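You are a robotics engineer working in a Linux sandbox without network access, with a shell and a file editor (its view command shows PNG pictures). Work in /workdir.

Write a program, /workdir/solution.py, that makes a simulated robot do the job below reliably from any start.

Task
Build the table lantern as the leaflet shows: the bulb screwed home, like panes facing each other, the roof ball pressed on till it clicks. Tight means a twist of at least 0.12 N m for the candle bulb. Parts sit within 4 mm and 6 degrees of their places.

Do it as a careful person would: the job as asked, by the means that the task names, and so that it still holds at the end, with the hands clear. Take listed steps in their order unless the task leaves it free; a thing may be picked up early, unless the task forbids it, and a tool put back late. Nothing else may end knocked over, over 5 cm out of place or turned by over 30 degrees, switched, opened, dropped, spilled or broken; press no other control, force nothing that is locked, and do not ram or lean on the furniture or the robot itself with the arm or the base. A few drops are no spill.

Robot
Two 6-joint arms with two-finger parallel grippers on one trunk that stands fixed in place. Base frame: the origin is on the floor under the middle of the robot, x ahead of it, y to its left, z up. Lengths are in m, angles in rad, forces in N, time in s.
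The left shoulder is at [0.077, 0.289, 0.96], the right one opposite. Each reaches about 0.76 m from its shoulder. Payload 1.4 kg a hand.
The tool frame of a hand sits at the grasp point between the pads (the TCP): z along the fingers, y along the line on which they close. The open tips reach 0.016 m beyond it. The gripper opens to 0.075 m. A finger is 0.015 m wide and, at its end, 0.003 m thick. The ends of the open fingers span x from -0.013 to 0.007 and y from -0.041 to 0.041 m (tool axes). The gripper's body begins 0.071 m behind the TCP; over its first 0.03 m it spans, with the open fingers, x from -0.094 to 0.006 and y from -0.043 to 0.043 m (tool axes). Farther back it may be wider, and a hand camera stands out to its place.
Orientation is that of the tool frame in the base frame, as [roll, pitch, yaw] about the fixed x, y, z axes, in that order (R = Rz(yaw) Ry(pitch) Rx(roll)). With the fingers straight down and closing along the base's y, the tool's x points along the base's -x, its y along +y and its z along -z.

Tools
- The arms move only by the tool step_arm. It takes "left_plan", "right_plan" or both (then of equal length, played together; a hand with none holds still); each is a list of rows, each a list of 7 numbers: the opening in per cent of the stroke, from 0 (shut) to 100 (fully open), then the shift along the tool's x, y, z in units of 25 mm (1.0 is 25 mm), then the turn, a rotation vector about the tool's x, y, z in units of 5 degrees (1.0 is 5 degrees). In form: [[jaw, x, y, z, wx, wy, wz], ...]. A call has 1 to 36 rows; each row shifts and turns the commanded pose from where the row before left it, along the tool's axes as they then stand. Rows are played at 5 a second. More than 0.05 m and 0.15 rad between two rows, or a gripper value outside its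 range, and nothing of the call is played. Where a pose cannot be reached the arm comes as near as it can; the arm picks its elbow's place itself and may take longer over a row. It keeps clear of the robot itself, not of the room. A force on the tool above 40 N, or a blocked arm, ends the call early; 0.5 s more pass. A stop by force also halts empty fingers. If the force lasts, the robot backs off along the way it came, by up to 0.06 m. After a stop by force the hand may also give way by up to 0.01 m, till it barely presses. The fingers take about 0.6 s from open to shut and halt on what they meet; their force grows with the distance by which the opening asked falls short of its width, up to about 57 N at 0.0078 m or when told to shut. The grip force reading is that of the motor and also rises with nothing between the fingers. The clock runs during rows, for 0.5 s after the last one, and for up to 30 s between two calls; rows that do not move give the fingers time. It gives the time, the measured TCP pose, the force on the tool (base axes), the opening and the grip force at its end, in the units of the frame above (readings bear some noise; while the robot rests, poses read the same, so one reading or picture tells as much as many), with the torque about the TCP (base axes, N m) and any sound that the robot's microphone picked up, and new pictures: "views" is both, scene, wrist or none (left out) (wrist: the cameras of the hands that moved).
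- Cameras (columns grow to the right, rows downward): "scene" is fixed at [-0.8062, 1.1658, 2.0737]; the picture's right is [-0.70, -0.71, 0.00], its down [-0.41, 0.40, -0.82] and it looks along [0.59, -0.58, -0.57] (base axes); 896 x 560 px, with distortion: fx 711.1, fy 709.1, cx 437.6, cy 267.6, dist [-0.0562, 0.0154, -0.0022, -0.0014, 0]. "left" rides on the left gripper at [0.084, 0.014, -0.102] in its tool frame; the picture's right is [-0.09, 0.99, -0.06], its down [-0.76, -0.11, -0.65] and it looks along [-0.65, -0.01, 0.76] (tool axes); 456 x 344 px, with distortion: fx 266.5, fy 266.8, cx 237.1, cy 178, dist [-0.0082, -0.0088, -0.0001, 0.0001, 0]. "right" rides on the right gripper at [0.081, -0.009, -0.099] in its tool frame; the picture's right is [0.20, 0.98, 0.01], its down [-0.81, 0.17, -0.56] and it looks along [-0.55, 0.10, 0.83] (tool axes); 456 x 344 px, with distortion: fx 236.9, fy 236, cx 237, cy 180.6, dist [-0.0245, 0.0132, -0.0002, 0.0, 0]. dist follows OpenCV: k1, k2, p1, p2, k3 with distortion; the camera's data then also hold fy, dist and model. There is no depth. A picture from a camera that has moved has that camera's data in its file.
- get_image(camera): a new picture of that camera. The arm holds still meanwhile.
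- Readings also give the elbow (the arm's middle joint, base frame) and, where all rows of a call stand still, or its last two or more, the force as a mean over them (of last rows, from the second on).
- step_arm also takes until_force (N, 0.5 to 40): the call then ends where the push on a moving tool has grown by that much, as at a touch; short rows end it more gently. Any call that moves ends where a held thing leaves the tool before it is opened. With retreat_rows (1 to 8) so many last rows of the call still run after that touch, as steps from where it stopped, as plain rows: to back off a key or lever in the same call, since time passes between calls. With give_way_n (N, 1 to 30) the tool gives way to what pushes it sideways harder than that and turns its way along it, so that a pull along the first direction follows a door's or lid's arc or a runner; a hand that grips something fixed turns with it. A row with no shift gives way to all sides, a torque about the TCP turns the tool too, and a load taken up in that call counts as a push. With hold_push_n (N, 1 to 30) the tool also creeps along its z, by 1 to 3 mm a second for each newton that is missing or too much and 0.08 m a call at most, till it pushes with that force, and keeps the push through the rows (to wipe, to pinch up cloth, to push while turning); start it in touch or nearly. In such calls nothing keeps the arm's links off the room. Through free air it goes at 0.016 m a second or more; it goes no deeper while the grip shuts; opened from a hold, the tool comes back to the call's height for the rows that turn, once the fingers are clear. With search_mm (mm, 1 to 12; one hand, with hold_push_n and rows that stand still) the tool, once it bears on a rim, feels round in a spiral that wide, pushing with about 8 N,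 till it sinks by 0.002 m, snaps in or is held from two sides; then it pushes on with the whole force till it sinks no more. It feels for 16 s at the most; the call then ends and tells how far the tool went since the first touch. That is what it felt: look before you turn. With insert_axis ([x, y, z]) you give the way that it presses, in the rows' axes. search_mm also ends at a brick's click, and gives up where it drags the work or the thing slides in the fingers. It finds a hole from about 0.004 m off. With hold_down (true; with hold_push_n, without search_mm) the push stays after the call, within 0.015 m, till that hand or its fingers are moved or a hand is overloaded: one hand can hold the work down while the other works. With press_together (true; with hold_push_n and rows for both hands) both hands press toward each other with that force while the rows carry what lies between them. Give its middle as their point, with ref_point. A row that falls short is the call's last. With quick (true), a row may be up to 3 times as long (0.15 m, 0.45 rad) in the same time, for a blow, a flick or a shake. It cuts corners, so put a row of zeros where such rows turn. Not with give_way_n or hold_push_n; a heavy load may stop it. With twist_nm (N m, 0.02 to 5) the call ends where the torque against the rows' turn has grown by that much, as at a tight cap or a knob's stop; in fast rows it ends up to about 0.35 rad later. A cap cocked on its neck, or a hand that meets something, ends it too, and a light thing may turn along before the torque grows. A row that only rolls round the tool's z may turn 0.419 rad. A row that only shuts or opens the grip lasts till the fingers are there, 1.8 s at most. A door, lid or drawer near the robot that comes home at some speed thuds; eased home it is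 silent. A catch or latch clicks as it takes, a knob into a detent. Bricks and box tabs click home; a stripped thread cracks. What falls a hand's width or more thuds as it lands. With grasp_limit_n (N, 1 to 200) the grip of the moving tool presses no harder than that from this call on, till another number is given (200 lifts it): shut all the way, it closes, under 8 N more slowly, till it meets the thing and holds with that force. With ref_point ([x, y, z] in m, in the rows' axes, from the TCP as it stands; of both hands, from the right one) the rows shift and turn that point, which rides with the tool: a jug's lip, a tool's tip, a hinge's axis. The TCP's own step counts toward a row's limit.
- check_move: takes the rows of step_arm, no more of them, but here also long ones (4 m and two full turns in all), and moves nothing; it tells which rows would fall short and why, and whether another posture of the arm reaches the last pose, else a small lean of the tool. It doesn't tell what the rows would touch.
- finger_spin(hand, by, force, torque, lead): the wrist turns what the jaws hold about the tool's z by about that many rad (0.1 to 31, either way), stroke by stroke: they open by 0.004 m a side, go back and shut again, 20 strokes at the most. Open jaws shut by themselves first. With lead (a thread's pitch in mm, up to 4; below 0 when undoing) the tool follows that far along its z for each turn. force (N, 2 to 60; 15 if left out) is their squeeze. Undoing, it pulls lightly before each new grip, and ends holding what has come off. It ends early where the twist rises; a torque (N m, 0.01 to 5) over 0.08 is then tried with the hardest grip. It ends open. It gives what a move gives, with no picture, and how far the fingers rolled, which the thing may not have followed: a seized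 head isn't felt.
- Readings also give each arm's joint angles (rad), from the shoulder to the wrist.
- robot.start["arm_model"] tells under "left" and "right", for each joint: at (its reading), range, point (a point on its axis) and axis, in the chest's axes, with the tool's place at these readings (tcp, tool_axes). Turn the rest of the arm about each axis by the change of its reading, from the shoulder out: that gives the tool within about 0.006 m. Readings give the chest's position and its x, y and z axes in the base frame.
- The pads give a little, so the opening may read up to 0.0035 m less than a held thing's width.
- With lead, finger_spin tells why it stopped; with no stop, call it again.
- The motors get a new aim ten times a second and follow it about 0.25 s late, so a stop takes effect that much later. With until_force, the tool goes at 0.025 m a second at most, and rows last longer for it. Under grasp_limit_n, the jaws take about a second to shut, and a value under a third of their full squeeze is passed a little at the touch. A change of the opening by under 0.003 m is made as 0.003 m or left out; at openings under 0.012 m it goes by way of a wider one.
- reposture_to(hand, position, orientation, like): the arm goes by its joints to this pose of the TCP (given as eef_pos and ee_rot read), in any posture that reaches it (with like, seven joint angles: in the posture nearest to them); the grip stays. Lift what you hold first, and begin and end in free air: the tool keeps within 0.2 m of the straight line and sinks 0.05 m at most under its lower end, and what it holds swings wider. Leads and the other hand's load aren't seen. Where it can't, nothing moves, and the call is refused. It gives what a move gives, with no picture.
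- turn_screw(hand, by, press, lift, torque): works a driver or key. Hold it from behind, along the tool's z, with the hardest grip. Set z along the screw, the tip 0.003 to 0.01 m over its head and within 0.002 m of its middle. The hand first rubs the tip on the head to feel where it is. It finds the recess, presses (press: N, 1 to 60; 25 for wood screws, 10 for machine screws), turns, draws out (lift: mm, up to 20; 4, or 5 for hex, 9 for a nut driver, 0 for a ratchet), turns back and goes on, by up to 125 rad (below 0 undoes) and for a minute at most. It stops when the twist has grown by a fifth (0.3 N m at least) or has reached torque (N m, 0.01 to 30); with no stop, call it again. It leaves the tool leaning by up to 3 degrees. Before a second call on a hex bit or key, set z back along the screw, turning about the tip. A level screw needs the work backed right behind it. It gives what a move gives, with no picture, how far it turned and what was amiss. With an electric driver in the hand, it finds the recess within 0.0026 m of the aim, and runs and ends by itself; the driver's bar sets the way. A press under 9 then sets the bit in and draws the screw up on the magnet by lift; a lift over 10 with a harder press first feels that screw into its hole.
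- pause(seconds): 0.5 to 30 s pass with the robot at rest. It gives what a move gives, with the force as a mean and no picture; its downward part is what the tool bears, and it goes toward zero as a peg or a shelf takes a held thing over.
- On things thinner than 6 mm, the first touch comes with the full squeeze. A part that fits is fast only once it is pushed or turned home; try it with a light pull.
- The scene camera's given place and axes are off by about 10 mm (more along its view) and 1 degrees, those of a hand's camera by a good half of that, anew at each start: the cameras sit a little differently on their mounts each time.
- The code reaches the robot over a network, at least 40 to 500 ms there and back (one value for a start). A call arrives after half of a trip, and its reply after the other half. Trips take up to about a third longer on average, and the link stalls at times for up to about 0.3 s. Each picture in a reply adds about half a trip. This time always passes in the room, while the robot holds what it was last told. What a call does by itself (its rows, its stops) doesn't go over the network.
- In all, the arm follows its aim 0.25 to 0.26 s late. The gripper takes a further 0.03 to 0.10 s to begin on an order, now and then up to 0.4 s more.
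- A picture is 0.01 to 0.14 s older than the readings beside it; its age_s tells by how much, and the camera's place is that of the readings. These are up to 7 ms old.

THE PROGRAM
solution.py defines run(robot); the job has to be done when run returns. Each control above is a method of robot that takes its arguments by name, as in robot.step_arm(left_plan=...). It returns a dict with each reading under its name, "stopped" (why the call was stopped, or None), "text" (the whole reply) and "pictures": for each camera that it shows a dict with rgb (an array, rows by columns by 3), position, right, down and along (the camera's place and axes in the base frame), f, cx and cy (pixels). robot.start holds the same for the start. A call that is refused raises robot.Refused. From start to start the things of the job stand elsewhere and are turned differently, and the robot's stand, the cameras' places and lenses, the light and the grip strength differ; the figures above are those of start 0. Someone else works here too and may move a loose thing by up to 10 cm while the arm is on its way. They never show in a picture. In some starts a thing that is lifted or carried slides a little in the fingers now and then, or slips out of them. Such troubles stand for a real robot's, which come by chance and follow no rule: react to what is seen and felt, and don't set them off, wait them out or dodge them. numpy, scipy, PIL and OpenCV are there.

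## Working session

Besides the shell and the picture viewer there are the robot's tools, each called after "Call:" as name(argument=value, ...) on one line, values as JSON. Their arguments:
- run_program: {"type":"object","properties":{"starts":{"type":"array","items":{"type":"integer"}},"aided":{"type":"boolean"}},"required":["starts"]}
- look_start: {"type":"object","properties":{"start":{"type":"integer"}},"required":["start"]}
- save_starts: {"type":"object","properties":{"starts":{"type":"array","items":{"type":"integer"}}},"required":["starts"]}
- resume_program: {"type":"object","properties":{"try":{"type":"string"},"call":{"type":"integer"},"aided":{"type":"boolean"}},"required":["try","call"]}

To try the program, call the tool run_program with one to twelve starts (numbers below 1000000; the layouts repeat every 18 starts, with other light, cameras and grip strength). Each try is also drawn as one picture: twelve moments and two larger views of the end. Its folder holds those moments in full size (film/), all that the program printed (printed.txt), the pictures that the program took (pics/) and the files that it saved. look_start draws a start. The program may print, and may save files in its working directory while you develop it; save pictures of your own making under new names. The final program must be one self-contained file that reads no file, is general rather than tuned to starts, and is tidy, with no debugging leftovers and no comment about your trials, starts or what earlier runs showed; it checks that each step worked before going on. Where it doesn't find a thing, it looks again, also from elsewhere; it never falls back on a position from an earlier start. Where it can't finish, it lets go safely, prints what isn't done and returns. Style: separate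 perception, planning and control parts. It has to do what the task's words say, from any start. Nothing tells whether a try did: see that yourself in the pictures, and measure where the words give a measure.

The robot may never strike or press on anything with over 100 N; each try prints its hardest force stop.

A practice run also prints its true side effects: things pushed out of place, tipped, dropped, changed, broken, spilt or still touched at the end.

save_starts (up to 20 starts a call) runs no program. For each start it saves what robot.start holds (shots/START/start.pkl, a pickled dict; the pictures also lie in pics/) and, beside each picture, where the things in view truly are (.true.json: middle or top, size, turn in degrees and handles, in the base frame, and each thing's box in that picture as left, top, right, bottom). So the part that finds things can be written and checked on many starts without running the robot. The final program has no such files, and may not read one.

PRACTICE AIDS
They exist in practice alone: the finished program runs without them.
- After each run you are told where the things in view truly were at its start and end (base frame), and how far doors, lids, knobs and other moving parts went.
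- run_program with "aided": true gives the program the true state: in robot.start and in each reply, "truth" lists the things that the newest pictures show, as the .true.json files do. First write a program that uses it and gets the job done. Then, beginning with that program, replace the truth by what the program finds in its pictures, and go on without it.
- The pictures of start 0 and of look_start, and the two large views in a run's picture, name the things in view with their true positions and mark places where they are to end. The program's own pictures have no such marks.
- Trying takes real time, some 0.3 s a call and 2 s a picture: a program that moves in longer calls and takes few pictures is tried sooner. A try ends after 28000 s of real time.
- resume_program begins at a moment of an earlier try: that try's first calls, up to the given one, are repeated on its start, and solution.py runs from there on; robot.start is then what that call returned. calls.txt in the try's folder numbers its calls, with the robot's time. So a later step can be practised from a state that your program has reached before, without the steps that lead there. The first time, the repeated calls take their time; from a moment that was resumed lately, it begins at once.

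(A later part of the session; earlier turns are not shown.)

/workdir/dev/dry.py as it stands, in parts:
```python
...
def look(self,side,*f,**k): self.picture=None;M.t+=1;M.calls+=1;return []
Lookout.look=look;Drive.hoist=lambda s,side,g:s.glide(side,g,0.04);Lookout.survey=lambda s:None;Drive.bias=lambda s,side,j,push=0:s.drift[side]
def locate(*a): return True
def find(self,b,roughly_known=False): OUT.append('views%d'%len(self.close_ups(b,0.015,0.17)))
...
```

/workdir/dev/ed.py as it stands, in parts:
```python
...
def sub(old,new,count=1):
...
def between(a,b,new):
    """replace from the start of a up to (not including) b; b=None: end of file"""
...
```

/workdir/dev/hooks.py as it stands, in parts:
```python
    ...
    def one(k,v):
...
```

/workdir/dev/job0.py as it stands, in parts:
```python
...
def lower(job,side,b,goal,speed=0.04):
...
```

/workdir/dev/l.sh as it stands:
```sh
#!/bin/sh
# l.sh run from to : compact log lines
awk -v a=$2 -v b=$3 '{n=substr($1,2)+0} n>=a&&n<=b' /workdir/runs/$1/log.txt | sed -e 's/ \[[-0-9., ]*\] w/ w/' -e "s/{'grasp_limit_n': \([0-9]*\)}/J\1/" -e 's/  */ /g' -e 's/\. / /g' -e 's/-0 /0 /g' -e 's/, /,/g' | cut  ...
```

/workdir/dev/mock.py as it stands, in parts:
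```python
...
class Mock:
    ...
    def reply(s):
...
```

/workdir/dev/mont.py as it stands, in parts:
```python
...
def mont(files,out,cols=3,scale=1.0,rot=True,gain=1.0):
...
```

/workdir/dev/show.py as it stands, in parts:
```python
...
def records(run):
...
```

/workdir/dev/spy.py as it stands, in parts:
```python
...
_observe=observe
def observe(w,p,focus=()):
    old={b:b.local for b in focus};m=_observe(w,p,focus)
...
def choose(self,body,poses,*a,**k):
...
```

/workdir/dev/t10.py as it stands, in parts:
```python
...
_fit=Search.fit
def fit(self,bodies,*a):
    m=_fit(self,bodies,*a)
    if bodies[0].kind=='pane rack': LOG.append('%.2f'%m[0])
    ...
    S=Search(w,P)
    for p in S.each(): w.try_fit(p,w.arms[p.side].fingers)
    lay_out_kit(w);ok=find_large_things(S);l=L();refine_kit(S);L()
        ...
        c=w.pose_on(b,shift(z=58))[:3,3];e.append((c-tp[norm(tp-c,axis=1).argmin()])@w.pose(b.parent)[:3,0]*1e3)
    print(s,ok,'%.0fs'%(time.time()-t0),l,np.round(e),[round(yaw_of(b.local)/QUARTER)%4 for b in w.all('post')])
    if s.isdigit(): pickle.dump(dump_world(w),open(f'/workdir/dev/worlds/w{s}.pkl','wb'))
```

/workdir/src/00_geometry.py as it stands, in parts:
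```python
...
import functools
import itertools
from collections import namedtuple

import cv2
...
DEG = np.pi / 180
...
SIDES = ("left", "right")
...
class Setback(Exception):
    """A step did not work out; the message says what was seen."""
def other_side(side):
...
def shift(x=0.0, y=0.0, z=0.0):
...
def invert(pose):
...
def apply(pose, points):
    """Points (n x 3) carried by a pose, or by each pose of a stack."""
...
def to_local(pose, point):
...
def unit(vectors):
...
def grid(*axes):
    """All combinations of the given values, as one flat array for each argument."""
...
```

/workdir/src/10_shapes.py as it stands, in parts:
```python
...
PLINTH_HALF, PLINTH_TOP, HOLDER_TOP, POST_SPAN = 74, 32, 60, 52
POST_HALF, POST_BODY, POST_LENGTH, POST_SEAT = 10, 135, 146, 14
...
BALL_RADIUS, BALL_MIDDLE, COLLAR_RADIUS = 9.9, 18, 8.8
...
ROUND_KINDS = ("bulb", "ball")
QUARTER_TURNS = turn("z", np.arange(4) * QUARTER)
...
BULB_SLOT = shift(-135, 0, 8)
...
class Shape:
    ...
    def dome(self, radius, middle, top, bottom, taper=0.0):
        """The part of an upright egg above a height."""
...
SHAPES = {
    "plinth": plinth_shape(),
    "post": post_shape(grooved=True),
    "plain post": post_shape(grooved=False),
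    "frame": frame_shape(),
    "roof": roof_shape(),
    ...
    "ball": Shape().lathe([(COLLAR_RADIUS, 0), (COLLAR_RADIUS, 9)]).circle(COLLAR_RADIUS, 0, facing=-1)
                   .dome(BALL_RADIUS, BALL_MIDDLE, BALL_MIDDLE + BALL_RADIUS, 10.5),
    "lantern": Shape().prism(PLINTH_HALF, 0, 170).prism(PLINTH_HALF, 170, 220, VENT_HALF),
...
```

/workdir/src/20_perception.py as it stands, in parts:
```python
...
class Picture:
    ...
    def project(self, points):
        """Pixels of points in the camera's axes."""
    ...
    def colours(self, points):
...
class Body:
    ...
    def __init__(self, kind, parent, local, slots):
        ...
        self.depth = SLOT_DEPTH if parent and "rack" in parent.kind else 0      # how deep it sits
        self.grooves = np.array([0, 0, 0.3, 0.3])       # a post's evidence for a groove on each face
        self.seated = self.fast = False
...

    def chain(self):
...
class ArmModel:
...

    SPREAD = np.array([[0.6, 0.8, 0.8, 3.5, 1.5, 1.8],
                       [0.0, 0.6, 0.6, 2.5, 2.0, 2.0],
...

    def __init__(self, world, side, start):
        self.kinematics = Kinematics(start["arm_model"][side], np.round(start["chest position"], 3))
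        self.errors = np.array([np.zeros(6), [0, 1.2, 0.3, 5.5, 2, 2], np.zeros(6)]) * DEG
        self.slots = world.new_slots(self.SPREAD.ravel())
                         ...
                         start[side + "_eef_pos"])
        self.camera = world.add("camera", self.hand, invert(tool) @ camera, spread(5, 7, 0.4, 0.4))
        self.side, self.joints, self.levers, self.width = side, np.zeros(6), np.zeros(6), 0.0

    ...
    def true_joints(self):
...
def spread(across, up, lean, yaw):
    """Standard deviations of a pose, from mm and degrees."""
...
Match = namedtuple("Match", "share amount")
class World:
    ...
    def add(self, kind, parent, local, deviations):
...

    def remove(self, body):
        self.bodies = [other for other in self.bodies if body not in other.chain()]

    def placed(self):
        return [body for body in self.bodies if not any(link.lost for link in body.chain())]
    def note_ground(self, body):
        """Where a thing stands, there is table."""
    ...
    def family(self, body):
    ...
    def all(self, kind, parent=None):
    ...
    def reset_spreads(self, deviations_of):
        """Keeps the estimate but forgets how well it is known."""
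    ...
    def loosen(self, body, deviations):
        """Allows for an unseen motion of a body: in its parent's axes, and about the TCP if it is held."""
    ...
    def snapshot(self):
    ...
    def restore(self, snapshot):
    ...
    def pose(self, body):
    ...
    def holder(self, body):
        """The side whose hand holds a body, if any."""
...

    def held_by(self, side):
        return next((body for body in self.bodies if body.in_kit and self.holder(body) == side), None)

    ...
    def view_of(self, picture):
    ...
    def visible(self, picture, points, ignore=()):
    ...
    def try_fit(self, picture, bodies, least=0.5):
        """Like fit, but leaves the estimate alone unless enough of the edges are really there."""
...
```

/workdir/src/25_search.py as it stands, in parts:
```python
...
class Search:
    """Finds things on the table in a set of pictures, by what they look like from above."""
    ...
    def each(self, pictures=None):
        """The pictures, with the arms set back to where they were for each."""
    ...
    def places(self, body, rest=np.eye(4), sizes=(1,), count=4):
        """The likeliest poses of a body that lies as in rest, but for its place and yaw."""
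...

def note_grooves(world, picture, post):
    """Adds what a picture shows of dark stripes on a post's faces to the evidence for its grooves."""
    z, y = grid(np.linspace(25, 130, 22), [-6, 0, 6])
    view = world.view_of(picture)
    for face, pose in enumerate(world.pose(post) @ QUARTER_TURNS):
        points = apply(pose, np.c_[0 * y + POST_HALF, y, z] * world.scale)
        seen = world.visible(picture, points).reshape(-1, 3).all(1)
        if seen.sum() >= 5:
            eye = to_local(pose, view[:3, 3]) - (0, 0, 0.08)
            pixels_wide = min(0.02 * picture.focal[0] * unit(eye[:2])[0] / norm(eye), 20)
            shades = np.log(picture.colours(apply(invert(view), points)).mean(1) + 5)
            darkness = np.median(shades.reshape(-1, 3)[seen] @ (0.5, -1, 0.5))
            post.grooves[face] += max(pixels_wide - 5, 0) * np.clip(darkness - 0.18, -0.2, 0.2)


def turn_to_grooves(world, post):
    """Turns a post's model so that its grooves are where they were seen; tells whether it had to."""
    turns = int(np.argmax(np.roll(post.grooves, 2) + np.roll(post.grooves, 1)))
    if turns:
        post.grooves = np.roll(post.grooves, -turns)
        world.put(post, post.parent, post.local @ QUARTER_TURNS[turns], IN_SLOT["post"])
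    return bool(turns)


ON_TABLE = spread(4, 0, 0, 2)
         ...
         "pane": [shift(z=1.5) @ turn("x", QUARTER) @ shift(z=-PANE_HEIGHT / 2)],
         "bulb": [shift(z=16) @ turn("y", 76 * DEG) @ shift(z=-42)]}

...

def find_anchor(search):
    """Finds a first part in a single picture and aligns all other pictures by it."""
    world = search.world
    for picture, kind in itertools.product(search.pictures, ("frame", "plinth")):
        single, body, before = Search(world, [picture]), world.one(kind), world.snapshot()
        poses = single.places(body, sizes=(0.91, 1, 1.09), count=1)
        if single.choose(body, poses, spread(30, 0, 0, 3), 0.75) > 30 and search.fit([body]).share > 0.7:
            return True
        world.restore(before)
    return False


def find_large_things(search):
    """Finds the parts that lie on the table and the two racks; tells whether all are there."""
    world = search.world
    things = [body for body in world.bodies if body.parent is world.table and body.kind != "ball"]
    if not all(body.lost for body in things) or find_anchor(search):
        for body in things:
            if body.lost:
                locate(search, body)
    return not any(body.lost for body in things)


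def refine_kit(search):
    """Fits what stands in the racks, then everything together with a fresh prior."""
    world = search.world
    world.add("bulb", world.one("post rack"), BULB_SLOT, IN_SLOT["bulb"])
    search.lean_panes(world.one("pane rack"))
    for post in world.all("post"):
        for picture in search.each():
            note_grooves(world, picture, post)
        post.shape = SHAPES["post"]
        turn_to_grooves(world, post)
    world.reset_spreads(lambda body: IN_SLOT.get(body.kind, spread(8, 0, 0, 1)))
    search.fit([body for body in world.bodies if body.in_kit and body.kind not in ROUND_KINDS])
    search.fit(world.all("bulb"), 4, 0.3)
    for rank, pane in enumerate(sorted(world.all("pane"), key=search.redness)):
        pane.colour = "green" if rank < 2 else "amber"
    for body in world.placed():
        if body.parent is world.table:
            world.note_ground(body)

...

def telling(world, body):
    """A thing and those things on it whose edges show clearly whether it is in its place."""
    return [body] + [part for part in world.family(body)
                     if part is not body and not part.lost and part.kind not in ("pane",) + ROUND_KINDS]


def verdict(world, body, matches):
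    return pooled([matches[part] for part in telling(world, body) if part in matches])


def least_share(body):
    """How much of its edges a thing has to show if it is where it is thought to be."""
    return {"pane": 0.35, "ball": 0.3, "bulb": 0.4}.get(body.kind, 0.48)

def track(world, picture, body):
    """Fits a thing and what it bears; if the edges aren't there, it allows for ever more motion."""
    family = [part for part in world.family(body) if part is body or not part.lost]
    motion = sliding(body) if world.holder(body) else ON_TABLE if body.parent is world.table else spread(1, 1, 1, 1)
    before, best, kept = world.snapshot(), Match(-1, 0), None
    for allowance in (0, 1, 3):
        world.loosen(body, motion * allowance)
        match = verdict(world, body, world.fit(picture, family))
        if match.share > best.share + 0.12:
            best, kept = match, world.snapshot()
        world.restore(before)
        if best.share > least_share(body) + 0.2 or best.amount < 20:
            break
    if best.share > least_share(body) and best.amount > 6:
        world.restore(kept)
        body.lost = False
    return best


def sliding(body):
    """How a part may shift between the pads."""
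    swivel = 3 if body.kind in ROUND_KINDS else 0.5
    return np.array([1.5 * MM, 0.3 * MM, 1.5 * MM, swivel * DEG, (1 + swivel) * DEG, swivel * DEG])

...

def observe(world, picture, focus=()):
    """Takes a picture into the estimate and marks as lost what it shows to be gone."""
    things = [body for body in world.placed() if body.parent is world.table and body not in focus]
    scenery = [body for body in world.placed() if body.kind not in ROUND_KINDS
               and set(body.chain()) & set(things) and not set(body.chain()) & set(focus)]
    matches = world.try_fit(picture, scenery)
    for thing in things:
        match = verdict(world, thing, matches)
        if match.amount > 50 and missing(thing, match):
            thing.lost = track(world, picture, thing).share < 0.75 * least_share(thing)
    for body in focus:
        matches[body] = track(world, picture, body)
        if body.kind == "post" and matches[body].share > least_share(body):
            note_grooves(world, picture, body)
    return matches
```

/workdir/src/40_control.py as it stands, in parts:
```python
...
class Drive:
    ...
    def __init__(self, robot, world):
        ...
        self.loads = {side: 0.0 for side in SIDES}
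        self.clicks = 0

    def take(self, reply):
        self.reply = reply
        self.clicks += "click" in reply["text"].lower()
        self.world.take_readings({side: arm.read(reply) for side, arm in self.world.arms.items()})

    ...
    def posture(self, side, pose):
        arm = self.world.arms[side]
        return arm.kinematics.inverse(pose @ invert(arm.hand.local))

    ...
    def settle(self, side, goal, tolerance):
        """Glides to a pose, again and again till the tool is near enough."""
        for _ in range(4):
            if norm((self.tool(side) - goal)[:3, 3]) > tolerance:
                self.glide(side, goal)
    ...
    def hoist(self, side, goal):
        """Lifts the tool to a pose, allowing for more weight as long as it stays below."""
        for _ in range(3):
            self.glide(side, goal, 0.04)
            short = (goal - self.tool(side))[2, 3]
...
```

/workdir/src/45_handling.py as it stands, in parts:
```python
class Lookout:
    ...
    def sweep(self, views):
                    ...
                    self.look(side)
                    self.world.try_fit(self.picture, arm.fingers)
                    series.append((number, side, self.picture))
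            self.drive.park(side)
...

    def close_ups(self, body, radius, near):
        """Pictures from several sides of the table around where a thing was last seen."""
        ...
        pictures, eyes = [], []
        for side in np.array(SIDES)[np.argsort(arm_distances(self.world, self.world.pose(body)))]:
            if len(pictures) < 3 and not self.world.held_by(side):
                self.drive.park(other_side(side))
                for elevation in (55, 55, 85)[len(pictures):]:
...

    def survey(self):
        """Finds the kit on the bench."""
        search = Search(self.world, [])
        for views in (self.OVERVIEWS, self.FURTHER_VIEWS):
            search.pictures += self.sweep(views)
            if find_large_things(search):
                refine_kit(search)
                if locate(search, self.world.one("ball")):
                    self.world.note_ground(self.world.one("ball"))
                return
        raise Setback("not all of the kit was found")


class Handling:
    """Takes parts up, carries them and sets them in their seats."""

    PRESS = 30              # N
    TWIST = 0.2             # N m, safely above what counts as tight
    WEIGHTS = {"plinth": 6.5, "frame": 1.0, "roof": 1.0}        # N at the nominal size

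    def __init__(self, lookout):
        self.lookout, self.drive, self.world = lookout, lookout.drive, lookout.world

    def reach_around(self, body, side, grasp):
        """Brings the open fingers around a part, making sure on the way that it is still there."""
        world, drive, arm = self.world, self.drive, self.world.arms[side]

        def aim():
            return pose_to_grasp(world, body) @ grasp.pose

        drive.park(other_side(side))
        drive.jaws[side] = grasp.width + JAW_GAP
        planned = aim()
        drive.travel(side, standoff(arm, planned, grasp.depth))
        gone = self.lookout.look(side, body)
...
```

View /workdir/dev/a.png

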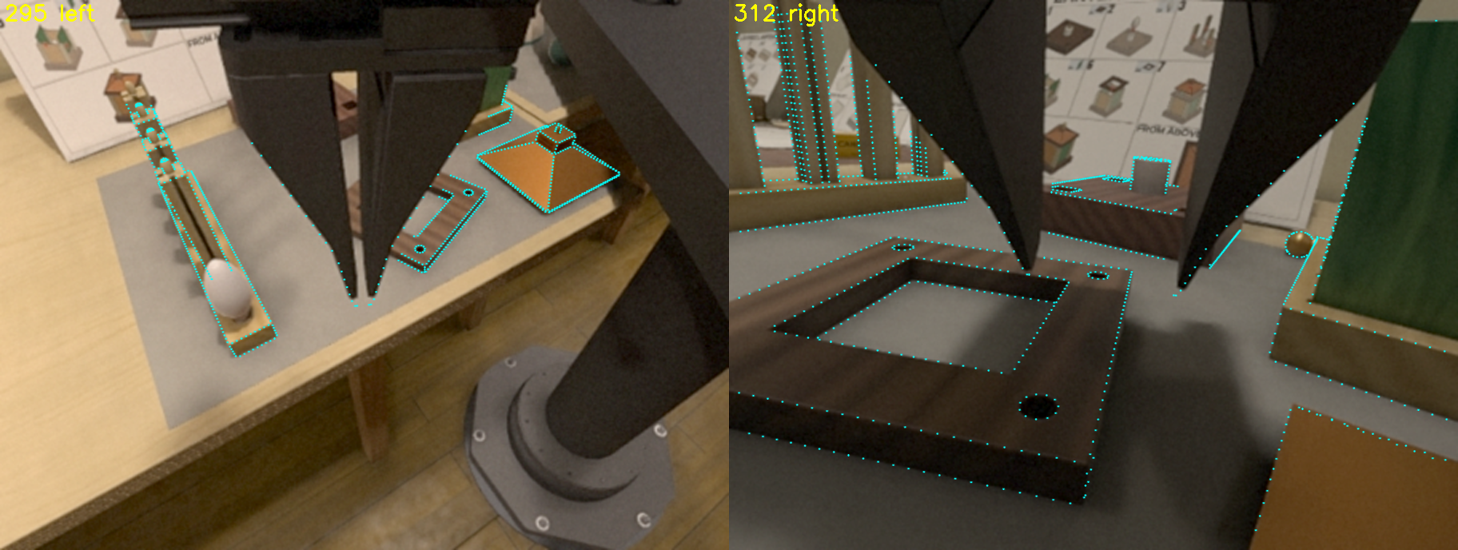

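```bash
cd /workdir; grep "choose\|PLACE" runs/028_start12/log.txt | tail -n +24 | cut -c1-170; grep -h "bulb [01]" runs/028_*/log.txt -B0 -A1 | grep -B1 "STEP 3" | grep bulb | sed 's/.*bulb//' | tr -s ' ' | tr '\n' ' '; W=200 dev/l.sh 028_start4 634 652 | grep -v " [lr] [0-9]* t"; W=200 dev/l.sh 028_start4 700 745 | grep "look\|REACH\|grasp\|in hand" | cut -c1-80 | head -30
```

```text
[398] choose plinth 0.36 -> 0 [411.7 -60.2 736.1   0.6   0.2  93. ]
[422] choose plinth 0.36 -> 0 [411.7 -60.1 736.    0.7   0.2  93. ]
[444] choose plinth 0.34 -> 0 [411.7 -60.1 735.9   0.7   0.2  93. ]
[450] choose plinth 0.63 -> 225.2 [410.9 -62.2 735.9   0.3   0.6   3.9]
[462] PLACE plinth on table [402.8 -61.4 736.    0.6   0.3  75. ]
[482] PLACE frame on table [ 534.8 -229.3  733.5    0.5    0.5   45. ]
[494] choose plinth 0.88 -> 333.9 [406.3 -67.1 735.1   0.6   0.5  56.2]
[509] PLACE bulb on plinth [407.  -67.3 782.4   0.5   0.5  56.2]
[524] PLACE frame on table [ 522.8 -229.3  732.6    0.5    0.6   45. ]
 0.86/31 d[-0.1 0. -1.3 -0.1 -0.4 0. ]  0.00/0 d[0. 0. 0. 0. 0. 0.]  1.00/30 d[-0.1 0. -0.7 -0. -0.3 0. ]  0.96/34 d[-0. 0. -1.2 0. -0.2 0. ]  0.87/34 d[-0.1 0. -1.4 0.1 -0.5 -0. ]  0.98/30 d[-0.1 -0. -0.8 0.1 -0.3 0. ]  0.87/36 d[ 0.2 -0. -1.2 0. 0.6 0. ]  0.95/33 d[ 0. -0.1 -1.1 0.4 0. 0. ]  0.94/34 d[-0.1 0. -1.2 0.1 -0.4 0. ] [634] look l scen 0.79/192 roof 0.63/116 d[ 0.1 0.1 0.2 0 -0.1 0.1]
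[634] SITS roof True [ 1.2 0.8 0.7 0.1 -0.2 -0.4] TRUTH [0.314,0.01,0.93] est-true [ 1 1 -2.] yaw -83.0 tilt 0
[634] STEP 13 pressing the roof ball on cpu 84
[638] look r scen 0.85/231 LOST:ball
[641] look r scen 0.91/67 LOST:ball
[643] look r scen 1.00/82 LOST:ball
[643] choose ball 0.38 0.39 0.36 0.42 0.52 0.70 0.49 0.45 0.44 0.36 0.22 0.39 0.38 -> 56.4 [ 622.6 -258.9 740.2 -101.9 34.3 109.7]
[643] SETBACK neither arm can bring the ball to its place
[645] look r scen 0.93/81 LOST:ball
[648] look r scen 0.95/62 LOST:ball
[650] look r scen 0.99/115 LOST:ball
[650] choose ball 0.41 0.52 0.51 0.64 0.72 0.74 0.64 0.63 0.51 0.43 0.46 0.53 0.37 -> 57.2 [ 622.7 -256.7 740.1 -102.7 33.3 110.5]
[650] SETBACK neither arm can bring the ball to its place
[652] look r scen 0.88/282 LOST:ball
[702] look r scen 1.00/81 ball 0.75/25 d[-0.6 0 -0.3 -0.1 0.8 0.1]
[702] in hand [ 2.1 0 -2.5 -0.1 0.9 -0.1]
[706] look r scen 0.84/102 ball 0.68/26 d[-0.3 0.1 0.1 0.1 0.3 0.4]
[706] in hand [ 2.1 0 -2.7 -0.5 1.2 -0.3]
[708] look l scen 0.65/196 ball 0.46/15 d[ 0.2 0 -0.1 0 -0.5 0.1]
[710] look l scen 0.67/196 ball 0.36/15 d[-0.1 0 0 0 0.1 0 ]
[711] look r scen 0.90/145 ball 0.56/25 d[-0.7 0 0 0.1 1.1 -0.3]
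[714] look l scen 0.68/194 ball 0.54/14 d[-0.2 0 -0.1 0 0.2 -0.1]
[715] look r scen 0.92/147 ball 0.62/26 d[-0.5 0 0 0 0.7 -0.2]
[718] look l scen 0.68/195 ball 0.47/15 d[ 0 0 0 0 -0.1 0 ]
[719] look r scen 0.92/145 ball 0.64/28 d[-0.2 0 0 -0.1 0.3 0 ]
[722] look l scen 0.68/195 ball 0.33/15 d[-0.2 0 0 0 0.1 0 ]
[723] look r scen 0.94/148 ball 0.64/28 d[-0.2 0 -0.1 0 0.5 0 ]
[726] look l scen 0.69/195 ball 0.39/15 d[-0.1 0 -0.1 0 0.2 0 ]
[727] look r scen 0.96/139 ball 0.66/29 d[0 0 0.2 0 -0.1 0 ]
[730] look l scen 0.68/195 ball 0.43/15 d[0 0 0 0 0 0.]
[731] look r scen 0.94/143 ball 0.68/28 d[0 0 0.1 0.1 0 0 ]
[734] look l scen 0.66/195 ball 0.39/15 d[-0.1 0 -0.1 0 0.2 -0.1]
[735] look r scen 0.93/141 ball 0.63/28 d[ 0.1 0 0.1 0 -0.2 0.1]
[738] look l scen 0.68/195 ball 0.42/15 d[-0.3 0 0 0 0.2 -0.1]
[739] look r scen 0.95/145 ball 0.64/28 d[-0.2 0 -0.1 0.1 0.4 0 ]
[742] look l scen 0.66/195 ball 0.40/15 d[ 0 0 -0.1 0 0 0 ]
[743] look r scen 0.95/139 ball 0.68/28 d[ 0.1 0 0.1 -0.1 -0.1 0.2]
```

```bash
cd /workdir/dev; cat > zoom.py <<'E'
"""python zoom.py run kind width cols calls...: crops around a body"""
from show import *
R=records(sys.argv[1]);ims=[];W=float(sys.argv[3])
for c in sys.argv[5:]:
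    w,p,r=(at if c[-1]=='b' else after_at)(R,int(c.rstrip('rb')))
    b=next((b for b in w.all(sys.argv[2]) if w.holder(b)),w.one(sys.argv[2]));b.lost=False
    px=p.project(apply(invert(w.view_of(p))@w.pose(b),[np.concatenate(b.shape.corners).mean(0)*w.scale]))[0]
    im=draw(w,p,400/W,bodies=[w.table] if c[-1]=='r' else w.placed(),crop=[*px,W,W]);cv2.putText(im,c+' '+p.side,(5,20),0,0.6,(255,255,0),2);ims.append(im)
mont(ims,'/workdir/dev/a.png',int(sys.argv[4]),1,rot=False)
E
python zoom.py 028_start4 ball 100 3 714 715 756 714r 715r 757; W=200 ./l.sh 028_start4 745 765 | grep "look\|REACH\|grasp\|in hand\|threaded" | cut -c1-80
```

```text
[749] look r scen 0.88/108 ball 0.81/28 d[ 0.4 -0.1 0.3 -0.1 -1.4 0 ]
[749] in hand [ 2.4 -0.1 -4.1 0 2.9 -0.1]
[751] look l scen 0.76/213 ball 0.41/14 d[-0.1 0 -0.1 0 0.1 0 ]
[753] look l scen 0.82/214 ball 0.53/13 d[ 0.4 0 0 0 -0.6 0.1]
[754] look r scen 0.84/145 ball 0.80/26 d[ 1 0 0.2 0 -1.7 0.2]
[755] threaded [-1 -0.2 -6.5 1.1 1.8 1 ] 
[760] look r scen 0.89/173 ball 0.65/30 d[ 0.2 -2.2 0.1 -0.2 -0.1 -0.2]
[761] look l scen 0.80/206 ball 0.39/25 d[ 1.6 -0.4 -0.1 0 -0.4 0 ]
[761] REACH ball left cost 1.4 [ -1.3 2.2 24.3 85.6 148.2 -7.5] tilt 10 w 20.5
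[765] look l scen 0.80/287 ball 0.73/37 d[0.2 1.2 1.1 0 1.6 0.1]Traceback (most recent call last):
  File "/workdir/dev/zoom.py", line 5, in <module>
    w,p,r=(at if c[-1]=='b' else after_at)(R,int(c.rstrip('rb')))
          ~~~~~~~~~~~~~~~~~~~~~~~~~~~~~~~~^^^^^^^^^^^^^^^^^^^^^^^
  File "/workdir/dev/show.py", line 19, in after_at
    w,p,r=at(R,call)
          ~~^^^^^^^^
  File "/workdir/dev/show.py", line 15, in at
    i=[r[0] for r in R].index(call,1);w=load_world(R[0][1],R[i][2]);s=[s for s in SIDES if s in R[i][1]['pictures']][0]
ValueError: 756 is not in list
```

```bash
cd /workdir/dev; python zoom.py 028_start4 ball 80 3 726 727 754 726r 727r 754r
```

```text
(no output)
```

View /workdir/dev/a.png

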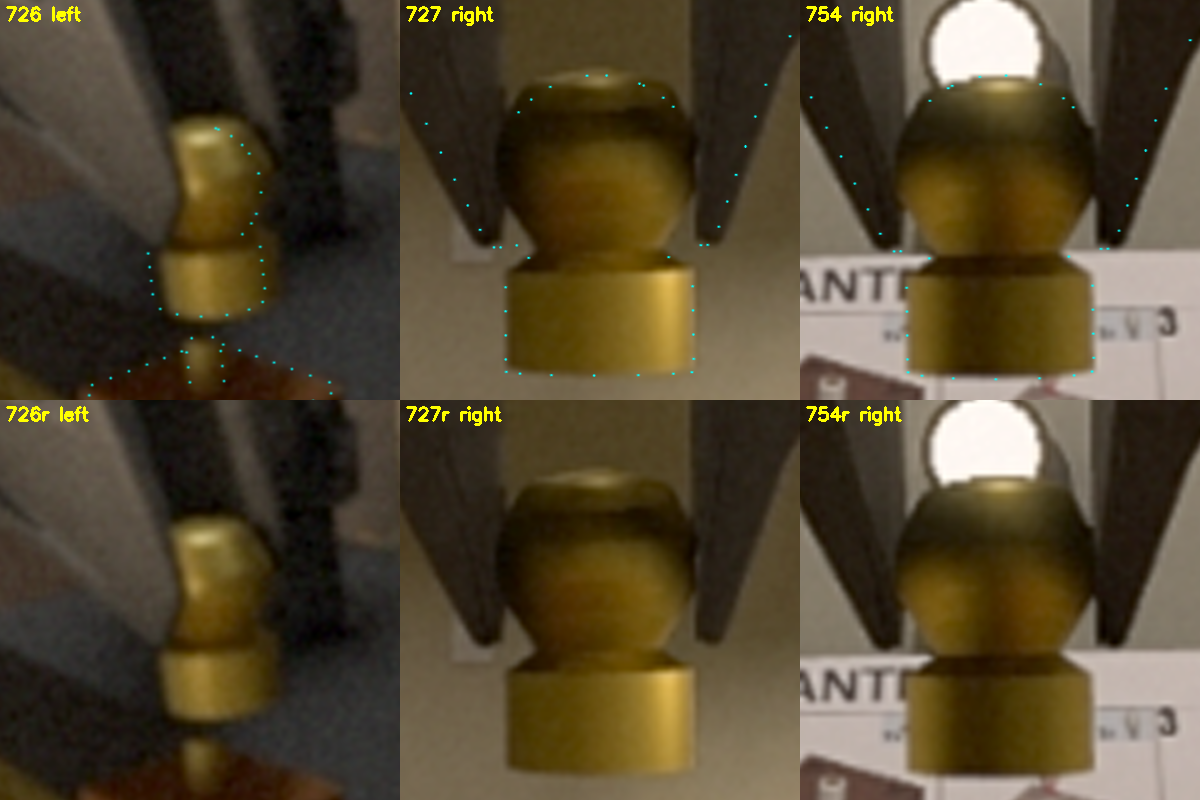

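```bash
cd /workdir/dev; cp -r ../src ../src_028; cat > e1.py <<'E'
from ed import *
# ---- shapes, priors
sub('''.dome(BALL_RADIUS, BALL_MIDDLE, BALL_MIDDLE + BALL_RADIUS, 10.5)''','''.dome(9.4, 18.3, 27.9, 11.2, taper=-0.22)''')
sub('[[0.6, 0.8, 0.8, 3.5, 1.5, 1.8],','[[1.4, 0.8, 0.8, 3.0, 1.7, 2.4],')
sub('[0, 1.2, 0.3, 5.5, 2, 2]','[0, 1.5, 0.1, 5, 3.5, 2]')
sub('spread(5, 7, 0.4, 0.4)','spread(5, 9, 0.4, 0.4)')
sub('''    def remove(self, body):
        self.bodies = [other for other in self.bodies if body not in other.chain()]

''','')
sub('''    def held_by(self, side):''','''    def lies_loose(self, body):
        return body.in_kit and not body.depth and not self.holder(body)

    def mover(self, body):
        """The held or loose thing with which a body moves as one."""
        return next((link for link in body.chain() if self.holder(link) or self.lies_loose(link)), None)

    def held_by(self, side):''')
# ---- grooves
between('def note_grooves(','def turn_to_grooves','''def note_grooves(world, picture, post):
    """Adds what a picture shows of dark stripes on a post's faces to the evidence for its grooves."""
    z, y = grid(np.linspace(25, 130, 22), np.arange(-8, 9))
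    view = world.view_of(picture)
    for face, pose in enumerate(world.pose(post) @ QUARTER_TURNS):
        eye = to_local(pose, view[:3, 3]) - (0, 0, 0.08)
        facing = unit(eye[:2])[0]
        pixels_wide = min(0.02 * picture.focal[0] * facing / norm(eye), 20)
        if pixels_wide > 5:
            points = apply(pose, np.c_[0 * y + POST_HALF, y, z] * world.scale)
            seen = world.visible(picture, points[y % 8 == 0]).reshape(22, -1).all(1)
            shades = np.log(picture.colours(apply(invert(view), points)).mean(1) + 5).reshape(22, -1)[seen]
            if len(shades) >= 5:
                shade = np.median(shades - shades.mean(1, keepdims=True), 0)
                darkness = max(min(shade[:i - 2].max(), shade[i + 3:].max()) - shade[i] for i in range(5, 12))
                post.grooves[face] += (pixels_wide - 5) * np.clip(darkness - 0.2, -0.12 * (facing > 0.5), 0.5)


def groove_certainty(post):
    """For both pairs of opposite faces, how clear it is which of the two has the groove."""
    return abs(post.grooves[:2] - post.grooves[2:])


''')
sub('np.array([0, 0, 0.3, 0.3])       #','np.array([0, 0, 0.1, 0.1])       #')
# ---- survey
between('def find_anchor(','def locate(','''def find_anchor(search):
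    """Finds a first part in a single picture and aligns all other pictures by it."""
    world = search.world
    for picture, kind in itertools.product(search.pictures, ("frame", "plinth")):
        single, body, before = Search(world, [picture]), world.one(kind), world.snapshot()
        poses = single.places(body, sizes=(0.91, 1, 1.09), count=1)
        if single.choose(body, poses, spread(30, 0, 0, 3), 0.75) > 30:
            search.fit([body], least=0.75)
            if search.fit([body], least=0.65).share > 0.7:
                return True
        world.restore(before)
    return False


def refit(search):
    """Fits all that has been found together, with a fresh prior."""
    search.world.reset_spreads(lambda body: IN_SLOT.get(body.kind, spread(8, 0, 0, 1)))
    search.fit([body for body in search.world.placed() if body.in_kit and body.kind not in ROUND_KINDS])


def find_large_things(search):
    """Finds the parts that lie on the table and the two racks; tells whether all are there."""
    world = search.world
    things = [body for body in world.bodies if body.parent is world.table and body.kind != "ball"]
    for _ in range(2 * find_anchor(search)):
        if all([locate(search, body) for body in things if body.lost]):
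            return True
        refit(search)
    return False


def refine_kit(search):
    """Makes out what stands in the racks."""
    world = search.world
    world.add("bulb", world.one("post rack"), BULB_SLOT, IN_SLOT["bulb"])
    search.lean_panes(world.one("pane rack"))
    refit(search)
    search.fit(world.all("bulb"), 4, 0.3)
    for post in world.all("post"):
        for picture in search.each():
            note_grooves(world, picture, post)
    for rank, pane in enumerate(sorted(world.all("pane"), key=search.redness)):
        pane.colour = "green" if rank < 2 else "amber"
    for body in world.placed():
        if body.parent is world.table:
            world.note_ground(body)


''')
sub('''    turns = int(np.argmax(''','''    post.shape = SHAPES["post"]
    turns = int(np.argmax(''')
sub('''         "bulb": [shift(z=16)''','''         "frame": shift(z=[0, PLINTH_TOP]),
         "bulb": [shift(z=16)''')
between('def telling(','def verdict','''def telling(world, body):
    """A thing and those parts in it whose edges show clearly whether it is in its place."""
    return [part for part in riders(world, body) if part is body or part.kind not in ("pane",) + ROUND_KINDS]


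def riders(world, body):
    """A thing and the parts that are known to sit in it."""
    return [body] + [part for part in world.family(body)
                     if part is not body and not part.lost and world.mover(part) is world.mover(body)]


''')
between('def track(','def sliding','''def track(world, picture, body):
    """Fits a thing and what it bears; if the edges aren't there, it allows for ever more motion."""
    if world.holder(body):
        motion, good, telling_amount = sliding(body), 0.88, 10
    else:
        motion = ON_TABLE if world.lies_loose(body) else spread(1, 1, 1, 1)
        good, telling_amount = least_share(body) + 0.2, 20
    before, best, kept = world.snapshot(), Match(-1, 0), None
    for allowance in (0, 1, 3.5):
        world.loosen(body, motion * allowance)
        match = verdict(world, body, world.fit(picture, riders(world, body)))
        if match.share > best.share + 0.04 + (0.3 + 0.1 * allowance) / np.sqrt(match.amount + 1):
            best, kept = match, world.snapshot()
        world.restore(before)
        if best.share > good or best.amount < telling_amount:
            break
    if best.share > least_share(body) and best.amount > 6:
        world.restore(kept)
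        body.lost = False
    return best


''')
between('def observe(',None,'''def observe(world, picture, focus=()):
    """Takes a picture into the estimate and marks as lost what it shows to be gone."""
    things = [body for body in world.placed() if world.lies_loose(body) and body not in focus]
    scenery = [part for thing in things for part in riders(world, thing)
               if part.kind not in ROUND_KINDS and not set(part.chain()) & set(focus)]
    matches = world.try_fit(picture, scenery)
    for thing in things:
        match = verdict(world, thing, matches)
        if thing.parent in focus or match.amount > 50 and missing(thing, match):
            match = track(world, picture, thing)
            thing.lost = match.amount > 50 and match.share < 0.75 * least_share(thing)
    for body in focus:
        matches[body] = track(world, picture, body)
    for post in world.all("post"):
        if post in matches and matches[post].share > least_share(post):
            note_grooves(world, picture, post)
    return matches
''')
between('    def survey(self):','class Handling','''    def survey(self):
        """Finds the kit on the bench."""
        search = Search(self.world, [])
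        for views in (self.OVERVIEWS, self.FURTHER_VIEWS):
            search.pictures[:0] = self.sweep(views)
            blank = self.world.snapshot()
            for picture in search.each(search.pictures[:4]):
                self.world.try_fit(picture, self.world.arms[picture.side].fingers)
            if find_large_things(search):
                refine_kit(search)
                if locate(search, self.world.one("ball")):
                    self.world.note_ground(self.world.one("ball"))
                return
            self.world.restore(blank)
        raise Setback("not all of the kit was found")

    def inspect(self, post):
        """Looks at a post from more sides till it is clear which faces have its grooves."""
        world, eyes = self.world, []
        faces = apply(QUARTER_TURNS, [(POST_HALF, 0, z) for z in (60, 90, 120)]) * world.scale
        for side in np.repeat(self.free_sides(post), 2):
            certainty, pose = groove_certainty(post), world.pose(post)
            if certainty.min() > 2 or world.holder(post):
                break
            self.drive.park(other_side(side))
            known_side = apply(pose, np.eye(3))[certainty.argmax()]
            points = apply(pose, np.concatenate(faces[certainty.argmin()::2]))
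            if self.aim(side, points, 25 * DEG, 0.17, [known_side] * 2 + eyes[-1:]):
                self.look(side)
                eyes.append(self.eye(side))
        turn_to_grooves(world, post)


''')
sub('''                    self.world.try_fit(self.picture, arm.fingers)
''','')
sub('''        for side in np.array(SIDES)[np.argsort(arm_distances(self.world, self.world.pose(body)))]:
            if len(pictures) < 3 and not self.world.held_by(side):
''','''        for side in self.free_sides(body):
            if len(pictures) < 3:
''')
sub('''    def close_ups(self''','''    def free_sides(self, body):
        """The empty hands, beginning with the one nearer to a thing."""
        order = np.argsort(arm_distances(self.world, self.world.pose(body)))
        return [SIDES[i] for i in order if not self.world.held_by(SIDES[i])]

    def close_ups(self''')
# ---- control
sub('self.clicks = 0','self.clicked = False')
sub('''        self.clicks += "click" in reply["text"].lower()
''','''        self.clicked |= bool(re.search("heard:.*(click|snap)", reply["text"]))
''')
sub('import itertools\n','import itertools\nimport re\n')
sub('''        for _ in range(3):
            self.glide(side, goal, 0.04)''','''        for _ in range(4):
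            self.glide(side, goal, 0.04)''')
sub('''        arm = self.world.arms[side]
        if joint_distance(arm.true_joints(), self.PARKED) > 0.04:''','''        """Gets an arm out of the other's way, unless it bears something heavy."""
        arm = self.world.arms[side]
        if joint_distance(arm.true_joints(), self.PARKED) > 0.04 and self.loads[side] < 7:''')
sub('"plinth": 6.5,','"plinth": 9.0,')
E
python e1.py; sed -i 's/    for p in S.each(): w.try_fit/    for p in S.each(P[:4]): w.try_fit/; s/\[round(yaw_of(b.local)\/QUARTER)%4 for b in w.all(.post.)\]/[(turn_to_grooves(w,b),round(yaw_of(b.local)\/QUARTER)%4,round(groove_certainty(b).min(),1))[1:] for b in w.all("post")],"%.2f"%S.fit([b for b in w.bodies if b.in_kit]).share,ball.lost/' t10.py
(python t10.py 028_start12 028_start0 028_start1 028_start5 028_start7 028_start9 028_start10 028_start6 > o1.txt 2>&1 & python t10.py 028_start2 028_start3 028_start4 028_start8 027_start13 027_start2 027_start9 > o2.txt 2>&1; wait); cat o1.txt o2.txt | sed 's/np.float64//g'
```

```text
Traceback (most recent call last):
  File "/workdir/dev/t10.py", line 19, in <module>
    lay_out_kit(w);ok=find_large_things(S);l=L();refine_kit(S);L()
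                      ~~~~~~~~~~~~~~~~~^^^
  File "/workdir/src/25_search.py", line 247, in find_large_things
    for _ in range(2 * find_anchor(search)):
                       ~~~~~~~~~~~^^^^^^^^
  File "/workdir/src/25_search.py", line 230, in find_anchor
    search.fit([body], least=0.75)
    ~~~~~~~~~~^^^^^^^^^^^^^^^^^^^^
TypeError: fit() got an unexpected keyword argument 'least'
Traceback (most recent call last):
  File "/workdir/dev/t10.py", line 19, in <module>
    lay_out_kit(w);ok=find_large_things(S);l=L();refine_kit(S);L()
                      ~~~~~~~~~~~~~~~~~^^^
  File "/workdir/src/25_search.py", line 247, in find_large_things
    for _ in range(2 * find_anchor(search)):
                       ~~~~~~~~~~~^^^^^^^^
  File "/workdir/src/25_search.py", line 230, in find_anchor
    search.fit([body], least=0.75)
    ~~~~~~~~~~^^^^^^^^^^^^^^^^^^^^
TypeError: fit() got an unexpected keyword argument 'least'
```

```bash
cd /workdir/dev; sed -i 's/def fit(self,bodies,\*a):/def fit(self,bodies,*a,**k):/; s/m=_fit(self,bodies,\*a)/m=_fit(self,bodies,*a,**k)/; s/,l,np.round(e)/,np.round(e)/' t10.py
(python t10.py 028_start12 028_start0 028_start1 028_start5 028_start7 028_start9 028_start10 028_start6 > o1.txt 2>&1 & python t10.py 028_start2 028_start3 028_start4 028_start8 027_start13 027_start2 027_start9 > o2.txt 2>&1; wait); cat o1.txt o2.txt | sed 's/np.float64//g'
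```

```text
028_start12 True 27s [-5. -5. -5. -5.] [(3, (0.7)), (0, (1.4)), (2, (0.2)), (3, (0.7))] 0.90 False
028_start0 True 28s [4. 4. 4. 4.] [(3, (6.4)), (0, (8.5)), (2, (3.6)), (3, (6.4))] 0.88 False
028_start1 True 27s [1. 0. 1. 1.] [(3, (7.0)), (0, (9.0)), (2, (1.0)), (3, (0.2))] 0.89 False
028_start5 True 25s [-9. -9. -9. -9.] [(3, (5.1)), (0, (8.2)), (2, (0.8)), (3, (0.2))] 0.88 False
028_start7 True 27s [-15. -15. -15. -15.] [(3, (8.0)), (0, (8.8)), (2, (0.9)), (3, (2.2))] 0.87 False
028_start9 True 25s [-4. -4. -5. -4.] [(3, (1.9)), (0, (6.0)), (2, (0.5)), (3, (0.6))] 0.89 False
028_start10 True 33s [17. 17. 16. 16.] [(3, (1.7)), (0, (5.9)), (2, (0.3)), (3, (0.4))] 0.89 False
028_start6 True 30s [-8. -8. -8. -8.] [(3, (7.5)), (0, (8.6)), (2, (3.1)), (3, (10.0))] 0.89 False
028_start2 True 27s [6. 6. 6. 6.] [(3, (1.1)), (0, (1.3)), (2, (0.1)), (3, (0.0))] 0.88 False
028_start3 True 28s [7. 7. 7. 6.] [(3, (8.1)), (0, (6.4)), (2, (0.2)), (3, (0.0))] 0.87 False
028_start4 True 27s [2. 1. 2. 2.] [(3, (9.6)), (0, (9.7)), (2, (0.9)), (3, (8.3))] 0.86 False
028_start8 True 31s [ 0.  0.  1. -0.] [(3, (10.6)), (0, (7.6)), (2, (1.9)), (3, (3.4))] 0.81 False
027_start13 True 21s [-6. -6. -6. -6.] [(3, (5.9)), (0, (5.7)), (2, (0.2)), (3, (0.1))] 0.86 False
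027_start2 True 26s [6. 6. 6. 6.] [(3, (1.1)), (0, (1.5)), (2, (0.1)), (3, (0.0))] 0.88 False
027_start9 True 32s [-4. -4. -5. -4.] [(3, (1.9)), (0, (5.9)), (2, (0.6)), (3, (0.6))] 0.89 False
```

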